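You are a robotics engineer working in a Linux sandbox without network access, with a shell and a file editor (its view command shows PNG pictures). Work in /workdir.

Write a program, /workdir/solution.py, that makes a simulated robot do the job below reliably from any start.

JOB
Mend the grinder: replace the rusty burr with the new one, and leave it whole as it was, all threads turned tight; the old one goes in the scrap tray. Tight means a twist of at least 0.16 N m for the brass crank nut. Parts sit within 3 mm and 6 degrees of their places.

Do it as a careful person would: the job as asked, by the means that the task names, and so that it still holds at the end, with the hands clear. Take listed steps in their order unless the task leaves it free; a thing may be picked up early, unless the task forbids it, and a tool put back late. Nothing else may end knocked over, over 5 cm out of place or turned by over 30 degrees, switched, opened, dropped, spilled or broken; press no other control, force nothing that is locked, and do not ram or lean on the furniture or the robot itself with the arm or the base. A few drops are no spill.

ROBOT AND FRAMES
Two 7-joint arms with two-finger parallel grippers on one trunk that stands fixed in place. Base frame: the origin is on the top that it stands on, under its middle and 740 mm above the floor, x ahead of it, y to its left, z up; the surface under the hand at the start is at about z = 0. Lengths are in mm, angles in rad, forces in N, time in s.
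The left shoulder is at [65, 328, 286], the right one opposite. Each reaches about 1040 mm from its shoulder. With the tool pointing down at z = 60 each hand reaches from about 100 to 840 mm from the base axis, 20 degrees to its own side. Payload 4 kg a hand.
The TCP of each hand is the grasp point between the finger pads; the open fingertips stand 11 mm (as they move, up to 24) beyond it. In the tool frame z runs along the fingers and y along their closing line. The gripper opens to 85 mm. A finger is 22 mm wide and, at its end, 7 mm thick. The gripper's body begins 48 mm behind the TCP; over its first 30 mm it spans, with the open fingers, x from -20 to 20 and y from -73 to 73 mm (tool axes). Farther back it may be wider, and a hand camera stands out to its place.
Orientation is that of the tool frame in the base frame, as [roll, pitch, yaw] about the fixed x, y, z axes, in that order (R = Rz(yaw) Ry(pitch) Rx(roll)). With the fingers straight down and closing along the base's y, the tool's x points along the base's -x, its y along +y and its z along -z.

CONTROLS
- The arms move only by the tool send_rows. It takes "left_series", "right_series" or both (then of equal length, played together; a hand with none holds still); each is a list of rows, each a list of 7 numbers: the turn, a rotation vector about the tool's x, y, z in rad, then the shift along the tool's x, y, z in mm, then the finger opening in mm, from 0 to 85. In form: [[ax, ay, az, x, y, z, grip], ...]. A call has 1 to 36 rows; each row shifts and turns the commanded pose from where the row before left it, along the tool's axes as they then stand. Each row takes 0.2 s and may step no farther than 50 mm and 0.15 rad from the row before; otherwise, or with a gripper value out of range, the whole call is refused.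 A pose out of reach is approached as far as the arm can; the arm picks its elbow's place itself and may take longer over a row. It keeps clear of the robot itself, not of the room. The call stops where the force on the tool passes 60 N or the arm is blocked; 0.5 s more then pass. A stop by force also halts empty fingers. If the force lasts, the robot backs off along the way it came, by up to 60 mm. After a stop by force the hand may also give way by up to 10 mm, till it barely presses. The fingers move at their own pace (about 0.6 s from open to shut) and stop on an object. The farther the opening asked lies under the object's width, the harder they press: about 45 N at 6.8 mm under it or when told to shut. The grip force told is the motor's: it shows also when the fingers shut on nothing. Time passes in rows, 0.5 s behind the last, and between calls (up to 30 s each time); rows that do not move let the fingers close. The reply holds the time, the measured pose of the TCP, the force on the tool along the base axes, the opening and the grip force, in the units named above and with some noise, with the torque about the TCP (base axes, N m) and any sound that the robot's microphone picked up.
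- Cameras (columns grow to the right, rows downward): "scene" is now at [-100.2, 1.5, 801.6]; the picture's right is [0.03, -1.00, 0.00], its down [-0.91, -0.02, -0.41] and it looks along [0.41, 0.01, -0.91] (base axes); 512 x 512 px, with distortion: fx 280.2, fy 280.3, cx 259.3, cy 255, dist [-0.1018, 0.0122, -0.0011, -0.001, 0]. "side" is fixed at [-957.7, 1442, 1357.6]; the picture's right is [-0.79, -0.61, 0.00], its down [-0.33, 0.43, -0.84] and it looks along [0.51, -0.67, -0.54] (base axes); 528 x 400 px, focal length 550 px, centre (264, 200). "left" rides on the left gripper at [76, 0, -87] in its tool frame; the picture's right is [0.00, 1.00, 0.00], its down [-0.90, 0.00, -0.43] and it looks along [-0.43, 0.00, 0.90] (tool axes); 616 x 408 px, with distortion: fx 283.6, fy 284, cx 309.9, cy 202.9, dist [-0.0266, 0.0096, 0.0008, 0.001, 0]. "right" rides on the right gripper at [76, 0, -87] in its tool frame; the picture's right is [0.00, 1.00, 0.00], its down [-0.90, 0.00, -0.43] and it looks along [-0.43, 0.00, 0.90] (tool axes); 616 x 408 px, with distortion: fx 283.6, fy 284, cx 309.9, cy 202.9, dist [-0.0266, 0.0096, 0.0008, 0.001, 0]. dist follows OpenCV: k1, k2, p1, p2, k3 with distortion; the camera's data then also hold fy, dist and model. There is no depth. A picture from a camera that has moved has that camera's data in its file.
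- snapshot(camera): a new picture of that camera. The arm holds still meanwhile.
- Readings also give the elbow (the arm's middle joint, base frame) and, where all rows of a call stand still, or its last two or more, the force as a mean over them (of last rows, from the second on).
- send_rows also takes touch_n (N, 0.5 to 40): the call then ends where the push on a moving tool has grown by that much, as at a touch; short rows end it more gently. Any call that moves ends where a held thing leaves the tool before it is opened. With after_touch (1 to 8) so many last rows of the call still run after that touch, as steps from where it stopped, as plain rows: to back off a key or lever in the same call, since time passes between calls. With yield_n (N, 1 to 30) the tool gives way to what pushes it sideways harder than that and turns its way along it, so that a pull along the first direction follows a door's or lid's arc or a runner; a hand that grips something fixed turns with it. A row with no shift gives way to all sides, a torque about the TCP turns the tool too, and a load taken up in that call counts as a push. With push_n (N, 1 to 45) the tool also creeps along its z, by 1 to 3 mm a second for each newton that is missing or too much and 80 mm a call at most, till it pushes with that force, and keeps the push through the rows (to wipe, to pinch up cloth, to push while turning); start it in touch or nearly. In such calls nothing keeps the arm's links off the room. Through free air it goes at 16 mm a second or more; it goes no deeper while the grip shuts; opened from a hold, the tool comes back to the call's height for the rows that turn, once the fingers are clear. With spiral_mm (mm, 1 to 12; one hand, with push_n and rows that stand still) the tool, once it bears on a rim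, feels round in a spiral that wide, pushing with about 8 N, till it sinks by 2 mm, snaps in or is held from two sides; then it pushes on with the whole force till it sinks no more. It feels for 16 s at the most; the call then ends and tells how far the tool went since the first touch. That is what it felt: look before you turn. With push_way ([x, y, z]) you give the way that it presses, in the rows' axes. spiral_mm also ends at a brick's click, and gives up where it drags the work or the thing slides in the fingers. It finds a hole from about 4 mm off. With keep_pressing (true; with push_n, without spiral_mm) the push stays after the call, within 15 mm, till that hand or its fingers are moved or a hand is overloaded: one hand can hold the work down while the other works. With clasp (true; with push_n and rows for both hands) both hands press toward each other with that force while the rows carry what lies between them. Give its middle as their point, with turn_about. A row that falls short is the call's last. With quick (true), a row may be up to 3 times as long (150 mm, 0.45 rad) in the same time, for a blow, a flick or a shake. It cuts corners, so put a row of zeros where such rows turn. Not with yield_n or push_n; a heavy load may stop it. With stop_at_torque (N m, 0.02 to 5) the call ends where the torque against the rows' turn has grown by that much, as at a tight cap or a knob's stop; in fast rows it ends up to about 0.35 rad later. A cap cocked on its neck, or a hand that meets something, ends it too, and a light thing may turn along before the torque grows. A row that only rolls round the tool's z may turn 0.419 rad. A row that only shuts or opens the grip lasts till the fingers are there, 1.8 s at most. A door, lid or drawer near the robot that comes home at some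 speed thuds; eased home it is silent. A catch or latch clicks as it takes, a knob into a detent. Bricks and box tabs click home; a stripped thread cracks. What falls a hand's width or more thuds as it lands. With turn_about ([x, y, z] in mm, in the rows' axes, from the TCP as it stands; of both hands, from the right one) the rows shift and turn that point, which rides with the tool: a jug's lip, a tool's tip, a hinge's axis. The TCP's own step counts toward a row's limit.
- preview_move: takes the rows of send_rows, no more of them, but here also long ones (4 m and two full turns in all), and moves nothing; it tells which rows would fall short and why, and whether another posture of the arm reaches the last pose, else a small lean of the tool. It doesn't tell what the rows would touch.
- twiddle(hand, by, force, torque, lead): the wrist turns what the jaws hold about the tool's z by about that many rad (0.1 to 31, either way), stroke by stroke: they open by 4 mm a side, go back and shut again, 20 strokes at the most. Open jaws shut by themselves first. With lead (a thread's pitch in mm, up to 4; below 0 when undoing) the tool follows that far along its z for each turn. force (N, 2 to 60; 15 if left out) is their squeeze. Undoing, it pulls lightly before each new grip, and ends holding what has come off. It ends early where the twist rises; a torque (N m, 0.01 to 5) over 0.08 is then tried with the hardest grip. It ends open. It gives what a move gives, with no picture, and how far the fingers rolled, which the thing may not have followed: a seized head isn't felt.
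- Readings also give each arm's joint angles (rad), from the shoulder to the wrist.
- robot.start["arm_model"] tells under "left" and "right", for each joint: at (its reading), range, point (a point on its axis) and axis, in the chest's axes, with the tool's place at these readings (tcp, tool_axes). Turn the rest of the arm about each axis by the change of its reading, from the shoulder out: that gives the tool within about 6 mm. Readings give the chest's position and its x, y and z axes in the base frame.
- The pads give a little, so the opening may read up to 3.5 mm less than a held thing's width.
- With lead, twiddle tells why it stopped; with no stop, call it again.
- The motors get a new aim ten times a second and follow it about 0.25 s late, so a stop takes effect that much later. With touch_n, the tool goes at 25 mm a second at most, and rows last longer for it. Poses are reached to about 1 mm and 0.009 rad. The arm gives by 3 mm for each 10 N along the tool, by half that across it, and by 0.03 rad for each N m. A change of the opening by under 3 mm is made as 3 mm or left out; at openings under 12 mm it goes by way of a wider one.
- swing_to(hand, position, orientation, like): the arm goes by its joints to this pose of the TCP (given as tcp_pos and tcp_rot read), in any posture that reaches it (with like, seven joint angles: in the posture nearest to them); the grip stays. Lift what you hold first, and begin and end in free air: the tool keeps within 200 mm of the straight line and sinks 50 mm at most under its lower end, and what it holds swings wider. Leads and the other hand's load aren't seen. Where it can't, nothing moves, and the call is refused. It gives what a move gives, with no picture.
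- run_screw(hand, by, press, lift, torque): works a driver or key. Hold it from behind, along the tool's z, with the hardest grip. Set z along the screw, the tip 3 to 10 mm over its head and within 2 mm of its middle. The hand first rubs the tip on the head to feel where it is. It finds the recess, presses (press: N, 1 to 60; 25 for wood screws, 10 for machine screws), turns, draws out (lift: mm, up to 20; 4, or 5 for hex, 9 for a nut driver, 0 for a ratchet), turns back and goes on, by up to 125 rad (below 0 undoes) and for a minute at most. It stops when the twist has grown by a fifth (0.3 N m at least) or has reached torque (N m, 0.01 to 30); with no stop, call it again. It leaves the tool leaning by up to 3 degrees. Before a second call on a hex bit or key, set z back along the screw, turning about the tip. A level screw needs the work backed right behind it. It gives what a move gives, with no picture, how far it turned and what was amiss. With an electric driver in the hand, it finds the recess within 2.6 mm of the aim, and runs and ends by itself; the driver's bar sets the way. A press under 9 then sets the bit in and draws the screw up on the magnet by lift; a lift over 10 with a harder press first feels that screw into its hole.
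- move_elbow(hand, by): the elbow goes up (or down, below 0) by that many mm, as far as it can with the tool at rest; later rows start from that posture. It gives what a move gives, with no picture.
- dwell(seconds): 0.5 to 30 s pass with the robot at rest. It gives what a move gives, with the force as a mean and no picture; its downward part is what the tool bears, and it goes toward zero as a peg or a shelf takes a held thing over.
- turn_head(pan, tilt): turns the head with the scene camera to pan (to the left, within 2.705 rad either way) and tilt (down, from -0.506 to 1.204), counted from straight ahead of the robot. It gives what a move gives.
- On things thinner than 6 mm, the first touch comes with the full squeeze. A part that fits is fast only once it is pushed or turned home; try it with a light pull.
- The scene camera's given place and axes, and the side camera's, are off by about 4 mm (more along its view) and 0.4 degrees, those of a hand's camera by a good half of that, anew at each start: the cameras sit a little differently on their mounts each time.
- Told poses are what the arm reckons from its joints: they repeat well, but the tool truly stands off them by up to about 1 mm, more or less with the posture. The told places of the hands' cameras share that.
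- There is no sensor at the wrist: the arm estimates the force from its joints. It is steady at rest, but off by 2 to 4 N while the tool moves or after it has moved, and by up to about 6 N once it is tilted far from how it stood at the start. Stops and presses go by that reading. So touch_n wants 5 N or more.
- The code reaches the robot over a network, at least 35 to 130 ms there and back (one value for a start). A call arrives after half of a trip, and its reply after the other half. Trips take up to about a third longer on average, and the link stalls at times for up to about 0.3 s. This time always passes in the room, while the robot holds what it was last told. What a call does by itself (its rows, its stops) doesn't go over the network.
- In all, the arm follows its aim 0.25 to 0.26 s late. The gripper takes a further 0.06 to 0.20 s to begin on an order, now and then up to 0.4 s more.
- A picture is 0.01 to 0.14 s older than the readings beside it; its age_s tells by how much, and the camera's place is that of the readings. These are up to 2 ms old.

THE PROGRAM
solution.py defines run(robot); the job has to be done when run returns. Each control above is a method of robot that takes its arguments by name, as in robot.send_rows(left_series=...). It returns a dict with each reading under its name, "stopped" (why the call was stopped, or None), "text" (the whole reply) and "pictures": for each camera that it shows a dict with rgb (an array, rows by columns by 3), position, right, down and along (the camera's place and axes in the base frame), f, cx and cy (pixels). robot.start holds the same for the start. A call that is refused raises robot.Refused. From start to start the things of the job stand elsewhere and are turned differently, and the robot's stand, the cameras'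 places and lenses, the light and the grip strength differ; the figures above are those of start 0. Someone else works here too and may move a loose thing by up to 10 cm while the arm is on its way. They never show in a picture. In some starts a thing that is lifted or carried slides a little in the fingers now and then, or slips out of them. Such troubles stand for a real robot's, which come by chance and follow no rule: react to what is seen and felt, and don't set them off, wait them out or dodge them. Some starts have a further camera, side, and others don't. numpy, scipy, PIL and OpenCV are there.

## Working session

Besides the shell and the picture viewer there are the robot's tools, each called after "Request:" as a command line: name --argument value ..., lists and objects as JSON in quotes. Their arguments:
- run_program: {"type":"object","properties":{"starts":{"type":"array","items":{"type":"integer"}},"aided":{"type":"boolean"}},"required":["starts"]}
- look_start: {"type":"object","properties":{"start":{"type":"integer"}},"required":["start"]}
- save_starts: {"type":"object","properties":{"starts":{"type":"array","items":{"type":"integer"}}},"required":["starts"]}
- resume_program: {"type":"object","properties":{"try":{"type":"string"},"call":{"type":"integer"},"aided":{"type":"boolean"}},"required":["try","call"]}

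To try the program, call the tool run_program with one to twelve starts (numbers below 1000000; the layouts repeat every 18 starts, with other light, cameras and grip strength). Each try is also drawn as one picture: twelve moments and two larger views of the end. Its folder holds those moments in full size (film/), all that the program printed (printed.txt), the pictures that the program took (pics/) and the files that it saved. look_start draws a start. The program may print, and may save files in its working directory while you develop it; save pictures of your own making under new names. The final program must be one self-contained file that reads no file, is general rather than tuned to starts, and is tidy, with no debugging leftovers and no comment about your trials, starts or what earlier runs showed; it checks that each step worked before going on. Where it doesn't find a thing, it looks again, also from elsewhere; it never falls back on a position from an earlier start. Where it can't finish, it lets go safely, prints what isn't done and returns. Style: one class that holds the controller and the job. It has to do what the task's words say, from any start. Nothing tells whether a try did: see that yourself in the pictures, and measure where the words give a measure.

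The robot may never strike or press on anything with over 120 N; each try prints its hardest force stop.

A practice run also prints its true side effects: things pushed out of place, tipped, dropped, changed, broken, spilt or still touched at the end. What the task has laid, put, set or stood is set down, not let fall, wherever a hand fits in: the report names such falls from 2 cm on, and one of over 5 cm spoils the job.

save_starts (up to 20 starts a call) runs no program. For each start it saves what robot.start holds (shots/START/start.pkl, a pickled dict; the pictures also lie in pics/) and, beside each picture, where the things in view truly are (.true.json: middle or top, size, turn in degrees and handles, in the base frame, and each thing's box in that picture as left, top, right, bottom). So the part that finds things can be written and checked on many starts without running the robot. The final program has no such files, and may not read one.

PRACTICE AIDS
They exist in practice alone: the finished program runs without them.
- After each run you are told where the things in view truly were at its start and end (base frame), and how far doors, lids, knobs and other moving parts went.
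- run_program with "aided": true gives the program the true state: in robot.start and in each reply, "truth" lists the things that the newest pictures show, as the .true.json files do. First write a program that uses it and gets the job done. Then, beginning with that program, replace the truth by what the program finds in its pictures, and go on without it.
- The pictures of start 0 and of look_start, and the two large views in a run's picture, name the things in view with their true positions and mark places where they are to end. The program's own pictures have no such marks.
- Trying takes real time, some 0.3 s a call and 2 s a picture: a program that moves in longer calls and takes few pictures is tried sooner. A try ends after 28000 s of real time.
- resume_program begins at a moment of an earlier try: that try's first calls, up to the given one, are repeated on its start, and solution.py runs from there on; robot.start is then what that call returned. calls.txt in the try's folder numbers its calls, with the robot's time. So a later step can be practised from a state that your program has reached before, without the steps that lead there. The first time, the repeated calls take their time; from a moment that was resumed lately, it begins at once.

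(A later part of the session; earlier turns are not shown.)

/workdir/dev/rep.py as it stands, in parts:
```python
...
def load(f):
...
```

```bash
cd /workdir && sed -n 590,700p runs/053_start119/log.txt | sed -e 's/  */ /g' -e 's/\[ /[/g' -e 's/ \]/]/g' | cut -c1-230; cat dev/log.py
```

```text
 439.6 = True
 440.5 #250 send_ro 1 [500.3 -167. 222.8] w 12.8 F [-1.5 -2. 0.8] q [-0.2 0.7 -1. 1.5 0.6 1.3 1.6] ez 619 est-true [-0.4 -0. 1.3] tilt 2 
 440.5 #251 PIC 40
 440.5 > measure_hold
 440.5 fit_hold share 0.50 [25.8 -0.8 24.8] tilt 0.2 est-true [-1.6 0. 1.2] tilt 2
 440.5 fit_hold share 0.50 [25.8 -0.8 24.8] tilt 0.2 est-true [-1.6 0. 1.2] tilt 2
 440.5 fit_hold share 0.70 [24.9 -0.5 26.8] tilt 0.2 est-true [-0.8 -0.3 -0.6] tilt 2
 440.5 > locate body 30
 440.5 refine body share 0.92 [480.6 -150.4 -0.3] tilt 0.0 est-true [-1.4 -1.4 -0.3] tilt 0
 440.5 refine body share 0.92 [480.6 -150.4 -0.2] tilt 0.0 est-true [-1.4 -1.4 -0.2] tilt 0
 440.5 = True
 442.1 #252 send_ro 3 10 [500.1 -167. 204.4] w 12.8 F [-0.8 -1.3 1.1] q [-0.2 0.7 -1. 1.6 0.6 1.2 1.5] ez 617 est-true [-1.8 0. 1.9] tilt 2 
 442.8 #253 send_ro 1 [500.4 -166.9 199.3] w 12.8 F [-1.4 -0.5 1.7] q [-0.2 0.7 -1. 1.6 0.6 1.2 1.5] ez 614 est-true [-1.4 0.2 0.8] tilt 2 
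 446.0 #254 send_ro 12 6 [500.4 -167.1 169.] w 12.8 F [-1.2 -1.2 2.4] q [-0.2 0.7 -1. 1.6 0.6 1.1 1.5] ez 603 est-true [-2.5 0.9 1.4] tilt 2 stopped in row 12 (right hand): the force on the tool changed by as much as was asked; th
 446.0 > settle_crank
 447.1 #255 send_ro 3 [500.6 -167.3 169.1] w 12.8 F [-3.4 0.4 2.1] q [-0.2 0.7 -1. 1.6 0.6 1.1 1.5] ez 601 est-true [-2.3 0.7 1.5] tilt 2 
 448.7 #256 send_ro 5 [501. -167.5 168.2] w 12.8 F [-7. -2.3 11.1] q [-0.2 0.7 -1. 1.6 0.6 1.2 1.5] ez 598 est-true [-2. 0.6 1.4] tilt 4 
 451.0 #257 send_ro 9 [501.1 -167.5 168.1] w 12.8 F [-6.5 -2. 9.5] q [-0.2 0.7 -1. 1.6 0.6 1.2 1.5] ez 598 est-true [-1.9 0.7 1.2] tilt 4 
 452.2 #258 send_ro 3 [501.2 -167.7 168.1] w 12.8 F [-4.5 -0.3 3.7] q [-0.2 0.8 -1. 1.6 0.6 1.2 1.6] ez 596 est-true [-1.8 0.5 1.1] tilt 4 
 452.2 > let_go crank
 453.8 #259 send_ro 1 [501.2 -167.7 168.] w 34.0 F [-1.6 -1.7 1.2] q [-0.2 0.8 -1. 1.6 0.6 1.2 1.6] ez 596 
 456.6 #260 send_ro 6 10 [501.7 -168.6 225.2] w 34.0 F [-1.4 -1.1 0.8] q [-0.3 0.7 -1. 1.5 0.5 1.3 1.6] ez 614 
 456.6 > find crank
 456.6 #261 PIC 41
 456.6 > locate body
 456.6 refine body share 0.90 [480.5 -150.2 -0.4] tilt 0.0 est-true [-1.5 -1.2 -0.4] tilt 0
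 456.6 refine body share 0.91 [480.5 -150.2 -0.4] tilt 0.0 est-true [-1.5 -1.2 -0.4] tilt 0
 456.6 = True
 456.6 > on_shaft crank
 456.6 refine crank 0 share 0.80 [481. -150.4 144.5] tilt 3.1 est-true [-1.3 0.1 0.6] tilt 4
 456.6 = True
 456.6 = True
 456.6 > install nut
 456.6 > take nut
 456.6 > approach nut
 458.2 #262 send_ro 1 [501.7 -168.6 225.1] w 49.9 F [-1.5 -1.3 0.] q [-0.3 0.7 -1. 1.5 0.5 1.3 1.6] ez 614 
 458.2 > travel
 462.9 #263 send_ro 20 [631.4 -242. 239.9] w 49.9 F [-1.1 -1.4 1.5] q [-0. 0.7 -0.4 1.1 0.2 1.4 -0.3] ez 602 
 469.2 #264 send_ro 15 12 [631.3 -241.6 95.9] w 49.9 F [-1.4 -1.2 0.6] q [-0. 0.9 -0.3 1.3 0.3 1.1 -0.4] ez 561 
 469.2 > find nut
 469.2 #265 PIC 42
 469.2 > locate nut
 469.2 refine nut 0 share 0.80 [631.5 -241.9 -0.3] tilt 0.0 est-true [-1.5 -0.9 -0.8] tilt 0
 469.2 = True
 469.2 = True
 470.1 #266 send_ro 1 [631.3 -241.6 95.8] w 49.9 F [-1.4 -1.1 0.7] q [-0. 0.9 -0.3 1.3 0.3 1.1 -0.4] ez 561 
 472.6 #267 send_ro 6 8 [631.9 -241.7 44.8] w 49.9 F [-2.7 -2.1 1.4] q [-0. 0.9 -0.3 1.3 0.3 0.9 -0.4] ez 539 
 473.4 #268 send_ro 1 [631.5 -241.9 42.6] w 49.9 F [-2.1 -1.3 1.1] q [-0. 0.9 -0.3 1.3 0.3 0.9 -0.4] ez 539 
 473.4 > find nut 2.5
 473.4 #269 PIC 43
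 473.4 > locate nut
 473.4 refine nut 0 share 0.82 [631.3 -241.7 -0.3] tilt 0.0 est-true [-1.7 -0.7 -0.8] tilt 0
 473.4 = True
 473.4 = True
 475.3 #270 send_ro 6 7 [631. -242.2 25.] w 49.9 F [-1.3 -1. 1.8] q [-0. 1. -0.3 1.3 0.3 0.9 -0.4] ez 530 
 475.3 > close_on nut
 476.4 !! MOVED brass crank nut [633.0, -241.0, 8.0] -> [633.0, -243.0, 8.0] 14.0 0
 476.4 #271 send_ro 1 [631.7 -242.5 25.8] w 28.8 F [-1.2 -0.9 1.2] q [-0. 1. -0.3 1.3 0.3 0.9 -0.4] ez 528 
 477.8 #272 send_ro 4 [631.3 -242.6 70.7] w 28.8 F [-1.2 -1.8 -0.5] q [-0. 0.9 -0.3 1.3 0.3 1. -0.4] ez 551 est-true [-2.1 0.4 -0.9] tilt 0 
 477.8 #273 PIC 44
 477.8 > measure_hold
 477.8 fit_hold share 0.94 [-0.5 0.9 26.] tilt 0.2 est-true [-2.2 -0.5 -0.8] tilt 0
 477.8 fit_hold share 0.94 [-0.5 0.9 26.] tilt 0.2 est-true [-2.2 -0.5 -0.8] tilt 0
 477.8 fit_hold share 0.93 [0.4 0.8 24.9] tilt 0.2 est-true [-1.3 -0.4 0.3] tilt 0
 477.8 > slide_on
 477.8 > travel
 481.7 #274 send_ro 14 [481.1 -149.3 270.5] w 28.8 F [-0.9 -2.5 1.] q [0.1 0.4 -0.5 1.5 0.2 1.3 -0.3] ez 667 est-true [-1. -1.2 -1.] tilt 0 
 484.1 #275 send_ro 5 12 [480.9 -148.9 224.5] w 28.8 F [-0.8 -0.2 1.2] q [0.1 0.5 -0.5 1.6 0.2 1.1 -0.3] ez 661 est-true [-1.2 -0.8 -1.] tilt 0 
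 484.1 > find body
 484.1 #276 PIC 45
 484.1 > locate body
 484.1 refine body share 0.80 [480.5 -150. -0.4] tilt 0.0 est-true [-1.5 -1. -0.4] tilt 0
 484.1 refine body share 0.84 [480.5 -150. -0.4] tilt 0.0 est-true [-1.5 -1. -0.4] tilt 0
 484.1 = True
 484.1 = True
 485.0 #277 send_ro 1 [481. -149. 224.7] w 28.8 F [-1.5 -0.5 1.3] q [0.1 0.5 -0.5 1.6 0.2 1.1 -0.3] ez 661 est-true [-1.1 -0.9 -0.8] tilt 0 
 485.0 #278 PIC 46
 485.0 > measure_hold
 485.0 fit_hold share 0.88 [-0.8 0.9 26.] tilt 0.3 est-true [-1.4 -1. -0.8] tilt 0
 485.0 fit_hold share 0.88 [-0.8 0.9 26.] tilt 0.3 est-true [-1.4 -1. -0.8] tilt 0
 485.0 fit_hold share 0.95 [-0.7 0.9 25.8] tilt 0.3 est-true [-1.3 -1. -0.6] tilt 0
 485.0 > locate body 30
 485.0 refine body share 0.81 [480.7 -150.2 -0.3] tilt 0.0 est-true [-1.3 -1.2 -0.3] tilt 0
 485.0 refine body share 0.84 [480.7 -150.2 -0.3] tilt 0.0 est-true [-1.3 -1.2 -0.3] tilt 0
 485.0 = True
 486.6 #279 send_ro 3 10 [480.9 -149.2 206.] w 28.8 F [-1.2 -1.8 1.3] q [0.1 0.5 -0.5 1.6 0.3 1.1 -0.3] ez 657 est-true [-1.5 -1.2 -0.5] tilt 0 
 487.3 #280 send_ro 1 [481.1 -149.4 200.4] w 28.8 F [-1.1 -1.9 0.5] q [0.1 0.5 -0.5 1.6 0.3 1.1 -0.3] ez 654 est-true [-1.3 -1.6 -1.1] tilt 0 
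 488.1 #281 send_ro 1 [481.3 -149.2 200.9] w 28.8 F [-1. -2. 0.5] q [0.1 0.5 -0.5 1.6 0.3 1.1 -0.3] ez 654 est-true [-2.1 -1.4 -0.6] tilt 0 
 489.6 #282 send_ro 8 6 [480.4 -149.5 190.8] w 28.8 F [-0.9 -1.5 1.5] q [0.1 0.5 -0.5 1.6 0.3 1. -0.3] ez 654 est-true [-1.9 -1.5 -0.7] tilt 0 stopped in row 5 (right hand): the force on the tool changed by as much as was asked; t
 489.6 > screw_on
 491.5 #283 send_ro 5 [480.7 -149.1 190.3] w 28.8 F [-3.9 -2.8 -1.2] q [0.9 0.5 0.8 1.7 -0.4 1.1 -1.3] ez 645 est-true [-2.3 0.4 -1.2] tilt 0 
 492.5 #284 send_ro 1 [482.1 -149.3 191.3] w 37.9 F [-1.1 -1.8 0.9] q [0.9 0.5 0.7 1.7 -0.4 1.1 -1.3] ez 646 
 495.6 #285 send_ro 9 [481.6 -149.7 190.8] w 37.9 F [-1.9 -0.6 1.4] q [-0.3 1.1 -1.6 1.6 1.1 1.6 0.6] ez 495 
 496.3 #286 send_ro 1 [480.9 -149.4 191.] w 37.9 F [-1. -0.4 0.1] q [-0.3 1.1 -1.6 1.6 1.1 1.6 0.6] ez 497 
 496.3 > close_on nut 27
 498.5 #287 send_ro 1 [481.2 -149.4 190.1] w 28.8 F [-1.4 -0.5 1.2] q [-0.3 1.1 -1.6 1.6 1.1 1.6 0.6] ez 496 
 501.4 #288 send_ro 9 [480.9 -149.6 188.8] w 28.8 F [-2.2 -4.2 1.] q [0.9 0.5 0.8 1.7 -0.4 1.1 -1.3] ez 644 est-true [-1.2 -0.1 -0.9] tilt 0 
 503.1 #289 send_ro 1 [481.1 -149.6 189.3] w 38.4 F [-2.3 -2.3 1.7] q [0.9 0.5 0.8 1.7 -0.4 1.1 -1.2] ez 644 
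 506.0 #290 send_ro 9 [481.4 -149.5 189.5] w 38.4 F [-2.3 -1.8 1.1] q [-0.3 1.1 -1.6 1.6 1.1 1.6 0.6] ez 495 
 506.8 #291 send_ro 1 [480.5 -150. 189.1] w 38.4 F [-1.9 -1.3 1.5] q [-0.3 1.1 -1.6 1.6 1.1 1.6 0.6] ez 496 
 506.8 > close_on nut 27
 507.9 #292 send_ro 1 [481.3 -149.7 189.4] w 28.8 F [1. 1.3 1.6] q [-0.3 1.1 -1.6 1.6 1.1 1.6 0.6] ez 495 
 510.9 #293 send_ro 9 [480.8 -149.5 188.1] w 28.8 F [-0.3 0.3 1.1] q [0.9 0.5 0.8 1.7 -0.4 1.1 -1.2] ez 644 est-true [-1.3 -0.3 -1.5] tilt 0 
 511.8 #294 send_ro 1 [480.7 -150.5 188.9] w 38.4 F [-1.2 -1. 1.5] q [0.9 0.5 0.8 1.7 -0.4 1.1 -1.2] ez 645 
 514.9 #295 send_ro 9 [481.1 -150.2 188.9] w 38.4 F [-1.4 -1.3 -0.1] q [-0.3 1.1 -1.6 1.6 1.1 1.6 0.6] ez 495 
 515.7 #296 send_ro 1 [481.2 -150.3 189.] w 38.4 F [-0.7 -1.3 0.] q [-0.3 1.1 -1.6 1.6 1.1 1.6 0.6] ez 495 
 515.7 > close_on nut 27
 516.6 #297 send_ro 1 [481.2 -150.4 189.] w 28.8 F [1.7 -0.9 0.2] q [-0.3 1.1 -1.6 1.6 1.1 1.6 0.6] ez 495 
 519.5 #298 send_ro 9 [480.6 -148.7 187.7] w 28.8 F [-0.6 0. 1.5] q [0.9 0.5 0.8 1.7 -0.4 1.1 -1.3] ez 644 est-true [-1.2 -0.1 -1.1] tilt 0 
 520.5 #299 send_ro 1 [480.3 -150.3 188.3] w 38.4 F [-2.1 -0.9 1.5] q [0.9 0.5 0.8 1.7 -0.4 1.1 -1.3] ez 645 
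 523.6 #300 send_ro 9 [480.7 -150.9 188.] w 38.4 F [-2.1 -1.7 -0.4] q [-0.3 1.1 -1.6 1.6 1.1 1.6 0.6] ez 496 


import pickle, time, traceback
NAMES = {'body': 'spice grinder body', 'tray': 'scrap tray', 'new burr': 'new burr', 'leaflet': 'spice grinder leaflet', 'nut': 'brass crank nut', 'crank': 'grinder crank', 'hopper': 'copper hopper', 'old burr': 'rusty burr'}
MID = {'body': (0, 0, 86), 'tray': (0, 0, 11), 'new burr': (0, 0, 11), 'old burr': (0, 0, 11), 'leaflet': (0, 0, 133), 'nut': (0, 0, 7.5), 'crank': (36, 0, 20), 'hopper': (0, 0, 33)}
np.set_printoptions(precision=1, suppress=True, linewidth=250)


class Dev(Mender):
    def __init__(s, robot):
        s.f = open('log.txt', 'w', buffering=1); s.n = 0; s.depth = 0; s.truth = {}; s.calls = 0
        super().__init__(robot)
    def say(s, *a): print('%6.1f' % s.readings['time_s'], ' ' * s.depth, *a, file=s.f)
    def var(s, n): return ([x is s.shapes[n] for x in s.lies[n]] + [True]).index(True) % len(s.lies[n]) if n in s.lies else ''
    def off(s, n, pose=None):
        t = s.truth.get(NAMES.get(n)); pose = s.at.get(n) if pose is None else pose
        if not t or pose is None: return ''
        return 'est-true %s tilt %s' % (s.apply(pose @ s.shapes[n].lie, MID[n]) - t['centre'], t['tilt'])
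    def call(s, control, **kw):
        r = super().call(control, **kw); s.calls += 1
        for o in r.get('truth') or []:
            if 'centre' in o:
                old = s.truth.get(o['name'])
                if old and norm(np.subtract(old['centre'], o['centre'])) > 1.8 and NAMES.get(s.held) != o['name'] and not (control == 'twiddle' and 'nut' in o['name']): s.say('!! MOVED', o['name'], old['centre'], '->', o['centre'], o['yaw'], o['tilt'])
                s.truth[o['name']] = o
        if s.held and control != 'snapshot' and NAMES[s.held] in s.truth and any(o['name'] == NAMES[s.held] for o in r.get('truth') or []):
            t = s.truth[NAMES[s.held]]; rel = s.apply(inv(s.tool()), t['centre']); old = getattr(s, 'rel', None)
            if old and old[0] == s.held and norm(rel - old[1]) > 2.3: s.say('!! SLID', s.held, old[1], '->', rel, 'true', t['centre'], t['yaw'], t['tilt'])
            s.rel = (s.held, rel)
        elif not s.held: s.rel = None
        extra = [l for l in r['text'].split('\n') if not l.startswith(('left_', 'right_', 'chest', 'head', 'time', 'taken', 'right joints', 'left joints', 'truth')) and l.strip()]
        if s.hand and control != 'snapshot':
            k = {a: (len(b) if 'series' in a else b) for a, b in kw.items() if a not in ('hand', 'position', 'orientation', 'like')}
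            s.say('#%d' % s.calls, control[:7], *k.values(), s.reading('tcp_pos'), 'w', s.reading('gripper_width'), 'F', s.reading('ft_force'), 'q', s.reading('joint angles'), 'ez', int(s.reading('elbow')[2]), s.off(s.held, s.tool() @ s.hold) if s.held else '', '; '.join(extra)[:200])
        elif control == 'snapshot':
            p = list(r['pictures'].values())[0]; s.n += 1
            state = dict(variants={n: s.var(n) for n in s.lies}, fallen=s.fallen, at=dict(s.at), held=s.held, hold=s.hold, fitted=dict(s.fitted), mount=s.mount, wood=s.wood, crank_yaw=s.crank_yaw, hand=s.hand, truth=dict(s.truth),
                         tool=s.tool() if s.hand else None, width=s.reading('gripper_width') if s.hand else None, table=s.table, inland=s.inland, bare=s.bare, shoulder=s.shoulder)
            p = dict(p); p['rgb'] = cv2.imencode('.png', p['rgb'])[1]
            pickle.dump((p, state), open('v_%03d.pkl' % s.n, 'wb')); s.say('#%d' % s.calls, 'PIC', s.n)
        return r
    def refine(s, view, name, pose, spread, clear):
        T, sh = super().refine(view, name, pose, spread, clear); s.say('refine', name, s.var(name), 'share %.2f' % sh, T[:3, 3], 'tilt %.1f' % np.degrees(np.arccos(min(T[2, 2], 1))), s.off(name, T)); return T, sh
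    def fit_hold(s, view, pose, spread):
        T, sh = super().fit_hold(view, pose, spread); s.say('fit_hold', 'share %.2f' % sh, (inv(view.tool) @ T)[:3, 3], 'tilt %.1f' % np.degrees(np.arccos(min(T[2, 2], 1))), s.off(s.held, T)); return T, sh
    def reachable(s, path):
        ok = super().reachable(path)
        if not ok:
            p = [path[0], *path[1:-2:1 + len(path) // 30], *path[-2:]]
            s.say('! unreachable', path[0][:3, 3], path[-1][:3, 3], 'z', path[-1][:3, 2].round(2).tolist(), len(p), s.robot.preview_move(**{s.hand + '_series': s.rows(p, 900.0, 3.0)[0]})['text'][29:160])
        return ok
    def spot(s, view, name, *a):
        T, sc = super().spot(view, name, *a)
        if sc > 0: s.say('spot', name, s.var(name), 'score %.2f' % sc, T[:3, 3], s.off(name, T))
        return T, sc


def wrap_method(name):
    inner = getattr(Mender, name)
    def method(s, *a, **k):
        s.say('>', name, *[x for x in a if isinstance(x, (str, float, int))]); s.depth += 1
        try:
            r = inner(s, *a, **k)
            if isinstance(r, (bool, float, np.bool_, str, list)): s.say('=', r)
            if name == 'identify': s.say('IDENT', a[1], '%.2f' % r[1], 'variant', s.var(a[1]), s.off(a[1], r[0]) if r[1] else '')
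            if name == 'close_on' and s.grip is not s.GRIPS[a[0]]: s.say('GRIP', s.grip.lean, round(s.grip.yaw, 2), s.grip.width)
            if name == 'calibrate': s.say('mount', s.mount[:3, 3], Rotation.from_matrix(s.mount[:3, :3]).as_rotvec() * 1000, 'crank', np.degrees(s.crank_yaw), s.off('body'), s.off('crank'))
            return r
        except (Mender.Setback, Mender.Failed) as e:
            if not hasattr(e, 'told'): e.told = 1; s.say('!! RAISED', type(e).__name__, e)
            raise
        finally: s.depth -= 1
    setattr(Dev, name, method)


for _n in DEV_METHODS: wrap_method(_n)


def run(robot):
    m = Dev(robot)
    try: m.run()
    except Exception as e: print('EXC', repr(e)); m.say('!! EXC', traceback.format_exc())
    for o in m.truth.values(): m.say('END', o['name'], o['centre'], o['yaw'], o['tilt'])
```

```bash
cd /workdir && python3 - <<'E'
import pickle,glob
for f in sorted(glob.glob('runs/053_start119/v_*.pkl'))[:]:
    p,s=pickle.load(open(f,'rb'))
    t=s['truth'].get('grinder crank')
    if t: print(f[-7:-4], t['centre'], t['yaw'], t['tilt'], t.get('size'), s['truth'].get('brass crank nut',{}).get('centre'))
E
sed -n 700,800p runs/053_start119/log.txt | sed -e 's/  */ /g' -e 's/\[ /[/g' -e 's/ \]/]/g' | cut -c1-200 | grep -v "> close_on" | tail -62
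```

```text
001 [511.0, -174.0, 162.0] -41.0 4 [96.0, 24.0, 40.0] [482.0, -149.0, 166.0]
002 [511.0, -174.0, 162.0] -41.0 4 [96.0, 24.0, 40.0] [482.0, -149.0, 166.0]
003 [511.0, -174.0, 162.0] -41.0 4 [96.0, 24.0, 40.0] [482.0, -149.0, 166.0]
004 [511.0, -174.0, 162.0] -41.0 4 [96.0, 24.0, 40.0] [482.0, -149.0, 166.0]
005 [511.0, -174.0, 162.0] -41.0 4 [96.0, 24.0, 40.0] [482.0, -149.0, 166.0]
006 [511.0, -174.0, 162.0] -41.0 4 [96.0, 24.0, 40.0] [482.0, -149.0, 166.0]
007 [511.0, -174.0, 162.0] -41.0 4 [96.0, 24.0, 40.0] [482.0, -149.0, 166.0]
008 [511.0, -174.0, 162.0] -41.0 4 [96.0, 24.0, 40.0] [481.0, -151.0, 206.0]
009 [511.0, -174.0, 162.0] -41.0 4 [96.0, 24.0, 40.0] [633.0, -241.0, 8.0]
010 [511.0, -174.0, 162.0] -41.0 4 [96.0, 24.0, 40.0] [633.0, -241.0, 8.0]
011 [509.0, -174.0, 217.0] -41.0 1 [96.0, 24.0, 40.0] [633.0, -241.0, 8.0]
012 [286.0, 46.0, 20.0] -120.0 0 [96.0, 24.0, 40.0] [633.0, -241.0, 8.0]
013 [286.0, 46.0, 20.0] -120.0 0 [96.0, 24.0, 40.0] [633.0, -241.0, 8.0]
014 [286.0, 46.0, 20.0] -120.0 0 [96.0, 24.0, 40.0] [633.0, -241.0, 8.0]
015 [286.0, 46.0, 20.0] -120.0 0 [96.0, 24.0, 40.0] [633.0, -241.0, 8.0]
016 [286.0, 46.0, 20.0] -120.0 0 [96.0, 24.0, 40.0] [633.0, -241.0, 8.0]
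017 [286.0, 46.0, 20.0] -120.0 0 [96.0, 24.0, 40.0] [633.0, -241.0, 8.0]
018 [286.0, 46.0, 20.0] -120.0 0 [96.0, 24.0, 40.0] [633.0, -241.0, 8.0]
019 [286.0, 46.0, 20.0] -120.0 0 [96.0, 24.0, 40.0] [633.0, -241.0, 8.0]
020 [286.0, 46.0, 20.0] -120.0 0 [96.0, 24.0, 40.0] [633.0, -241.0, 8.0]
021 [286.0, 46.0, 20.0] -120.0 0 [96.0, 24.0, 40.0] [633.0, -241.0, 8.0]
022 [286.0, 46.0, 20.0] -120.0 0 [96.0, 24.0, 40.0] [633.0, -241.0, 8.0]
023 [286.0, 46.0, 20.0] -120.0 0 [96.0, 24.0, 40.0] [633.0, -241.0, 8.0]
024 [286.0, 46.0, 20.0] -120.0 0 [96.0, 24.0, 40.0] [633.0, -241.0, 8.0]
025 [286.0, 46.0, 20.0] -120.0 0 [96.0, 24.0, 40.0] [633.0, -241.0, 8.0]
026 [286.0, 46.0, 20.0] -120.0 0 [96.0, 24.0, 40.0] [633.0, -241.0, 8.0]
027 [286.0, 46.0, 20.0] -120.0 0 [96.0, 24.0, 40.0] [633.0, -241.0, 8.0]
028 [286.0, 46.0, 20.0] -120.0 0 [96.0, 24.0, 40.0] [633.0, -241.0, 8.0]
029 [286.0, 46.0, 20.0] -120.0 0 [96.0, 24.0, 40.0] [633.0, -241.0, 8.0]
030 [286.0, 46.0, 20.0] -120.0 0 [96.0, 24.0, 40.0] [633.0, -241.0, 8.0]
031 [286.0, 46.0, 20.0] -120.0 0 [96.0, 24.0, 40.0] [633.0, -241.0, 8.0]
032 [286.0, 46.0, 20.0] -120.0 0 [96.0, 24.0, 40.0] [633.0, -241.0, 8.0]
033 [286.0, 46.0, 20.0] -120.0 0 [96.0, 24.0, 40.0] [633.0, -241.0, 8.0]
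034 [286.0, 46.0, 20.0] -120.0 0 [96.0, 24.0, 40.0] [633.0, -241.0, 8.0]
035 [338.0, 25.0, 20.0] -95.0 0 [96.0, 24.0, 40.0] [633.0, -241.0, 8.0]
036 [338.0, 25.0, 20.0] -95.0 0 [96.0, 24.0, 40.0] [633.0, -241.0, 8.0]
037 [338.0, 25.0, 20.0] -95.0 0 [96.0, 24.0, 40.0] [633.0, -241.0, 8.0]
038 [337.0, 24.0, 65.0] -95.0 0 [96.0, 24.0, 40.0] [633.0, -241.0, 8.0]
039 [508.0, -174.0, 217.0] -42.0 2 [96.0, 24.0, 40.0] [633.0, -241.0, 8.0]
040 [509.0, -174.0, 217.0] -42.0 2 [96.0, 24.0, 40.0] [633.0, -241.0, 8.0]
041 [510.0, -175.0, 162.0] -42.0 4 [96.0, 24.0, 40.0] [633.0, -241.0, 8.0]
042 [510.0, -175.0, 162.0] -42.0 4 [96.0, 24.0, 40.0] [633.0, -241.0, 8.0]
043 [510.0, -175.0, 162.0] -42.0 4 [96.0, 24.0, 40.0] [633.0, -241.0, 8.0]
044 [510.0, -175.0, 162.0] -42.0 4 [96.0, 24.0, 40.0] [633.0, -243.0, 53.0]
045 [510.0, -175.0, 162.0] -42.0 4 [96.0, 24.0, 40.0] [482.0, -149.0, 207.0]
046 [510.0, -175.0, 162.0] -42.0 4 [96.0, 24.0, 40.0] [482.0, -149.0, 207.0]
047 [510.0, -176.0, 161.0] -43.0 6 [96.0, 24.0, 40.0] [482.0, -149.0, 166.0]
 573.9 #329 send_ro 1 [480.2 -149.1 184.6] w 38.4 F [-1.1 -2.4 1.4] q [0.9 0.6 0.8 1.7 -0.4 1.1 -1.2] ez 642 
 577.0 #330 send_ro 9 [480.6 -149.8 184.6] w 38.4 F [-1.4 -2. 0.4] q [-0.3 1.1 -1.6 1.6 1.1 1.6 0.6] ez 494 
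 577.7 #331 send_ro 1 [480.3 -149.3 184.7] w 38.4 F [-1.5 -2. 0.7] q [-0.3 1.1 -1.6 1.6 1.1 1.6 0.6] ez 496 
 579.0 #332 send_ro 1 [480.9 -149.2 184.8] w 28.8 F [2.1 1.1 1.1] q [-0.3 1.1 -1.6 1.6 1.1 1.5 0.6] ez 495 
 582.0 #333 send_ro 9 [480.9 -149.8 183.6] w 28.8 F [3. -1.8 1.3] q [0.9 0.5 0.8 1.7 -0.4 1.1 -1.2] ez 643 est-true [-1.3 0. -1.4] tilt 0 
 582.9 #334 send_ro 1 [479.9 -149.9 183.7] w 38.4 F [-0.2 -1.3 1.2] q [0.9 0.6 0.8 1.7 -0.4 1.1 -1.2] ez 642 
 586.0 #335 send_ro 9 [481.5 -150.4 183.8] w 38.4 F [-1. -1.8 0.] q [-0.3 1.1 -1.6 1.6 1.1 1.5 0.6] ez 495 
 586.7 #336 send_ro 1 [480.1 -150. 183.7] w 38.4 F [-1.1 -2.2 0.1] q [-0.3 1.1 -1.6 1.6 1.1 1.5 0.6] ez 495 
 587.9 #337 send_ro 1 [481.3 -149.6 184.] w 28.8 F [1. -1.6 0.1] q [-0.3 1.1 -1.6 1.6 1.1 1.5 0.6] ez 495 
 590.8 #338 send_ro 9 [480.9 -149.6 182.5] w 28.8 F [2.4 -3.6 1.1] q [0.9 0.5 0.8 1.7 -0.4 1.1 -1.2] ez 643 est-true [-1.1 -0.3 -1.3] tilt 0 
 591.7 #339 send_ro 1 [480.5 -149.4 183.3] w 38.4 F [-1.4 -1.1 0.9] q [0.9 0.5 0.8 1.7 -0.4 1.1 -1.2] ez 642 
 594.8 #340 send_ro 9 [480.2 -149.8 183.5] w 38.4 F [-1.8 -2.2 1.7] q [-0.3 1.1 -1.6 1.6 1.1 1.5 0.6] ez 496 
 595.6 #341 send_ro 1 [480.3 -149.7 183.3] w 38.4 F [-1.3 -2.2 1.7] q [-0.3 1.1 -1.6 1.6 1.1 1.5 0.6] ez 496 
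 596.5 #342 send_ro 1 [481. -149.4 183.4] w 28.8 F [1.3 0.5 1.5] q [-0.3 1.1 -1.6 1.6 1.1 1.5 0.6] ez 496 
 598.3 #343 send_ro 5 [480.6 -149.8 182.5] w 29.2 F [-1.2 0.3 1.7] q [0.1 0.5 -0.5 1.6 0.3 1. -0.3] ez 651 est-true [-2. -1. -1.3] tilt 0 
 599.3 #344 send_ro 1 [480.7 -150.3 182.3] w 38.4 F [-1.4 -1.6 1.] q [0.1 0.5 -0.5 1.6 0.3 1. -0.3] ez 651 
 600.4 #345 send_ro 3 [480.5 -150. 182.4] w 38.4 F [-1.6 -1.6 0.9] q [0.1 0.5 -0.5 1.6 0.3 1. -0.3] ez 652 
 601.2 #346 send_ro 1 [480.8 -150.5 183.4] w 38.4 F [-1.7 -1.6 0.5] q [0.1 0.5 -0.5 1.6 0.3 1. -0.3] ez 652 
 601.2 > twist
 601.9 #347 send_ro 1 [480.8 -150.5 183.5] w 38.4 F [-1.6 -1.5 0.2] q [0.1 0.5 -0.5 1.6 0.3 1. -0.3] ez 651 
 602.7 #348 send_ro 1 [480.9 -150.7 183.1] w 38.4 F [-2.1 -2.2 0.7] q [0.1 0.5 -0.4 1.6 0.2 1. -0.4] ez 653 
 603.4 #349 send_ro 1 [481.1 -149.4 183.1] w 38.4 F [-1.5 -1.1 -0.1] q [0.1 0.5 -0.4 1.6 0.2 1. -0.5] ez 653 
 604.1 #350 send_ro 1 [480.5 -149.9 183.6] w 38.4 F [-1.8 -1.7 1.2] q [0.1 0.5 -0.4 1.6 0.2 1. -0.5] ez 654 
 604.9 #351 send_ro 1 [480.5 -150.4 183.3] w 38.4 F [-1.9 -1.9 1.2] q [0.1 0.5 -0.4 1.7 0.2 1. -0.6] ez 655 
 605.6 #352 send_ro 1 [480.7 -150.9 183.] w 38.4 F [-0.9 -2.7 1.8] q [0.2 0.5 -0.4 1.6 0.2 1. -0.6] ez 654 
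 606.4 #353 send_ro 1 [480.5 -150.6 183.9] w 38.4 F [-1.3 -1.6 1.2] q [0.2 0.5 -0.3 1.6 0.2 1. -0.7] ez 656 
 607.1 #354 send_ro 1 [480.7 -149.6 183.6] w 38.4 F [-2.2 -2.1 0.2] q [0.2 0.5 -0.3 1.6 0.2 1. -0.7] ez 656 
 607.9 #355 send_ro 1 [480.7 -151.3 182.8] w 38.4 F [-1. -1.7 0.6] q [0.2 0.5 -0.3 1.7 0.2 1. -0.8] ez 657 
 609.4 #356 send_ro 5 [481.3 -149.9 183.6] w 38.4 F [-1.5 -2.5 0.6] q [0.1 0.5 -0.5 1.6 0.3 1. -0.3] ez 652 
 610.9 #357 send_ro 1 [481.1 -149.6 183.6] w 29.2 F [-1.1 0.1 0.3] q [0.1 0.5 -0.5 1.6 0.3 1. -0.3] ez 652 
 611.6 #358 send_ro 1 [481.1 -149.6 183.6] w 29.2 F [2.2 1.3 0.5] q [0.1 0.5 -0.4 1.6 0.2 1. -0.3] ez 653 est-true [-1.5 -0.6 -0.7] tilt 0 
 612.3 #359 send_ro 1 [480.8 -149.7 183.3] w 29.5 F [-1. 1.2 1.3] q [0.1 0.5 -0.4 1.7 0.2 1. -0.4] ez 654 est-true [-1.7 -0.8 -1.1] tilt 0 
 613.1 #360 send_ro 1 [480.4 -149.5 183.1] w 29.5 F [-1.1 1.3 0.8] q [0.1 0.5 -0.4 1.7 0.2 1. -0.4] ez 654 est-true [-2.2 -0.5 -1.2] tilt 0 
 613.8 #361 send_ro 1 [479.8 -149.8 182.8] w 30.0 F [-1.6 0.8 1.1] q [0.1 0.5 -0.4 1.7 0.2 1. -0.5] ez 653 est-true [-2.8 -0.8 -1.5] tilt 0 
 614.6 #362 send_ro 1 [479.6 -149.7 182.7] w 30.0 F [-2.2 0.7 0.7] q [0.1 0.5 -0.4 1.6 0.2 1. -0.5] ez 655 est-true [-3.1 -0.6 -1.6] tilt 0 
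 615.3 #363 send_ro 1 [479.3 -149.7 182.6] w 29.5 F [-2.2 0.9 1.3] q [0.2 0.5 -0.4 1.7 0.2 1. -0.6] ez 655 est-true [-3.3 -0.6 -1.7] tilt 0 
 616.1 #364 send_ro 1 [479.3 -149.6 182.6] w 29.5 F [-1.7 1.7 0.4] q [0.2 0.5 -0.3 1.7 0.2 1. -0.7] ez 655 est-true [-3.4 -0.4 -1.7] tilt 0 
 616.8 #365 send_ro 1 [479.7 -149.5 182.7] w 29.2 F [-2.1 2.5 0.] q [0.2 0.5 -0.3 1.7 0.2 1. -0.7] ez 656 est-true [-2.9 -0.2 -1.6] tilt 0 
 617.5 #366 send_ro 1 [480. -149.5 182.7] w 29.2 F [-1.2 1.9 -0.4] q [0.2 0.5 -0.3 1.7 0.2 1. -0.8] ez 657 est-true [-2.5 -0.3 -1.6] tilt 0 
 617.5 = 0.47
 617.5 > let_go nut
 618.7 #367 send_ro 1 [480.8 -150.6 183.7] w 49.9 F [-1.2 -1.1 0.] q [0.2 0.5 -0.3 1.7 0.2 1. -0.8] ez 657 
 620.9 #368 send_ro 5 10 [480.7 -150.2 225.2] w 49.9 F [-1.9 -1.3 0.4] q [0.2 0.4 -0.3 1.6 0.1 1.1 -0.8] ez 665 
 620.9 > find nut
 620.9 #369 PIC 47
 620.9 > locate body
 620.9 refine body share 0.70 [480.6 -150.1 -0.4] tilt 0.0 est-true [-1.4 -1.2 -0.4] tilt 0
 620.9 refine body share 0.86 [480.6 -150.2 -0.4] tilt 0.0 est-true [-1.4 -1.2 -0.4] tilt 0
 620.9 = True
 620.9 > on_shaft nut
 620.9 refine nut 0 share 0.96 [481.4 -150.3 159.3] tilt 0.1 est-true [-0.6 -1.3 0.8] tilt 0
 620.9 = True
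 620.9 = True
 620.9 > withdraw
 620.9 > recover
 622.0 #370 send_ro 1 [480.7 -150.2 224.9] w 61.9 F [-1.9 -1.4 0.2] q [0.2 0.4 -0.3 1.6 0.1 1.1 -0.8] ez 666 
 623.2 #371 send_ro 2 15 [480.1 -150.3 240.] w 61.9 F [-1.7 -1.7 0.8] q [0.2 0.4 -0.3 1.6 0.1 1.2 -0.8] ez 668 
 623.2 > travel
 628.5 #372 send_ro 23 [350.3 -284.7 510.1] w 61.9 F [-0.9 -2.7 0.] q [-0.4 0. -0.5 1.2 0. 1.9 1.6] ez 706 
 628.5 END spice grinder body [482.0, -149.0, 86.0] -41.0 0
 628.5 END new burr [481.0, -149.0, 86.0] -164.0 0
 628.5 END copper hopper [482.0, -149.0, 105.0] -42.0 0
```

```bash
cd /workdir && for d in runs/04[6-9]_start* runs/05[1-3]_start*; do if [ -f $d/log.txt ]; then echo -n "$d: "; awk '/> settle_crank/{f=1} /> install nut/{f=0} f&&/refine crank/{printf "%s/%s ", $(NF-0), "x"; for(i=1;i<=NF;i++) if($i=="tilt"){printf "r%s ", $(i+1); break}}' $d/log.txt; grep "END grinder crank" $d/log.txt | sed 's/.*END grinder crank//'; fi; done 2>/dev/null | tr -s ' ' | sed 's/\/x//g' | head -90
```

```text
runs/046_start82: runs/047_start82: runs/048_start82: 4 r2.7 runs/049_start84: 4 r2.4 [582.0, 0.0, 162.0] 57.0 4
runs/049_start85: 4 r3.0 [621.0, -26.0, 162.0] -37.0 4
runs/049_start86: 4 r2.4 [262.0, 31.0, 162.0] -65.0 4
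runs/049_start87: 4 r2.8 [579.0, 148.0, 162.0] 172.0 4
runs/049_start88: 4 r2.5 [492.0, -40.0, 162.0] 33.0 4
runs/049_start89: 4 r2.4 [565.0, -105.0, 162.0] 56.0 4
runs/049_start90: 4 r2.1 [200.0, 50.0, 162.0] -66.0 4
runs/049_start91: 4 r2.9 [513.0, -94.0, 162.0] 13.0 4
runs/049_start92: 4 r2.2 [600.0, -195.0, 162.0] 0.0 4
runs/049_start93: 4 r2.6 [459.0, -117.0, 162.0] -13.0 4
runs/049_start94: 4 r2.4 [575.0, -211.0, 162.0] -3.0 4
runs/049_start95: 4 r2.3 [665.0, -116.0, 162.0] 13.0 4
runs/051_start104: 4 r2.4 [261.0, 31.0, 162.0] -65.0 4
runs/051_start105: 4 r2.7 [579.0, 148.0, 162.0] 172.0 4
runs/051_start106: 5 r3.7 5 r3.6 4 r3.2 4 r3.3 4 r2.9 [492.0, -40.0, 162.0] 33.0 4
runs/051_start96: [426.0, -130.0, 162.0] -11.0 4
runs/052_start104: 4 r2.2 [260.0, 30.0, 162.0] -66.0 4
runs/052_start105: 4 r2.8 [579.0, 148.0, 162.0] 172.0 4
runs/052_start108: 4 r2.0 [199.0, 49.0, 162.0] -66.0 4
runs/052_start109: 4 r2.8 [513.0, -94.0, 162.0] 13.0 4
runs/052_start110: 4 r2.1 [600.0, -195.0, 162.0] 0.0 4
runs/052_start111: 4 r2.6 [459.0, -118.0, 162.0] -14.0 4
runs/052_start112: 4 r2.6 [575.0, -210.0, 162.0] -3.0 4
runs/052_start113: 4 r2.3 [665.0, -116.0, 162.0] 13.0 4
runs/052_start118: 4 r2.7 [731.0, -193.0, 162.0] -12.0 4
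runs/052_start122: [524.0, 235.0, 20.0] 170.0 0
runs/052_start123: 4 r2.6 [579.0, 148.0, 162.0] 172.0 4
runs/052_start96: 4 r2.6 [426.0, -130.0, 162.0] -11.0 4
runs/053_start114: 4 r2.5 [427.0, -130.0, 162.0] -11.0 4
runs/053_start115: 4 r2.6 [487.0, -67.0, 162.0] 1.0 4
runs/053_start116: 4 r2.6 [413.0, -178.0, 162.0] -13.0 4
runs/053_start117: 4 r2.6 [608.0, -158.0, 162.0] 45.0 4
runs/053_start119: 4 r3.1 [510.0, -176.0, 161.0] -43.0 6
runs/053_start120: 4 r2.8 [582.0, 0.0, 162.0] 58.0 4
runs/053_start121: 4 r2.6 [621.0, -26.0, 162.0] -38.0 4
runs/053_start123: 4 r2.7 [579.0, 148.0, 162.0] 172.0 4
runs/053_start124: 4 r2.9 [492.0, -40.0, 162.0] 33.0 4
runs/053_start125: 4 r2.3 [565.0, -105.0, 162.0] 56.0 4
runs/053_start126: 4 r2.6 [199.0, 49.0, 162.0] -66.0 4
runs/053_start141: 4 r3.1 4 r3.1 4 r2.9 [580.0, 148.0, 162.0] 171.0 4
```

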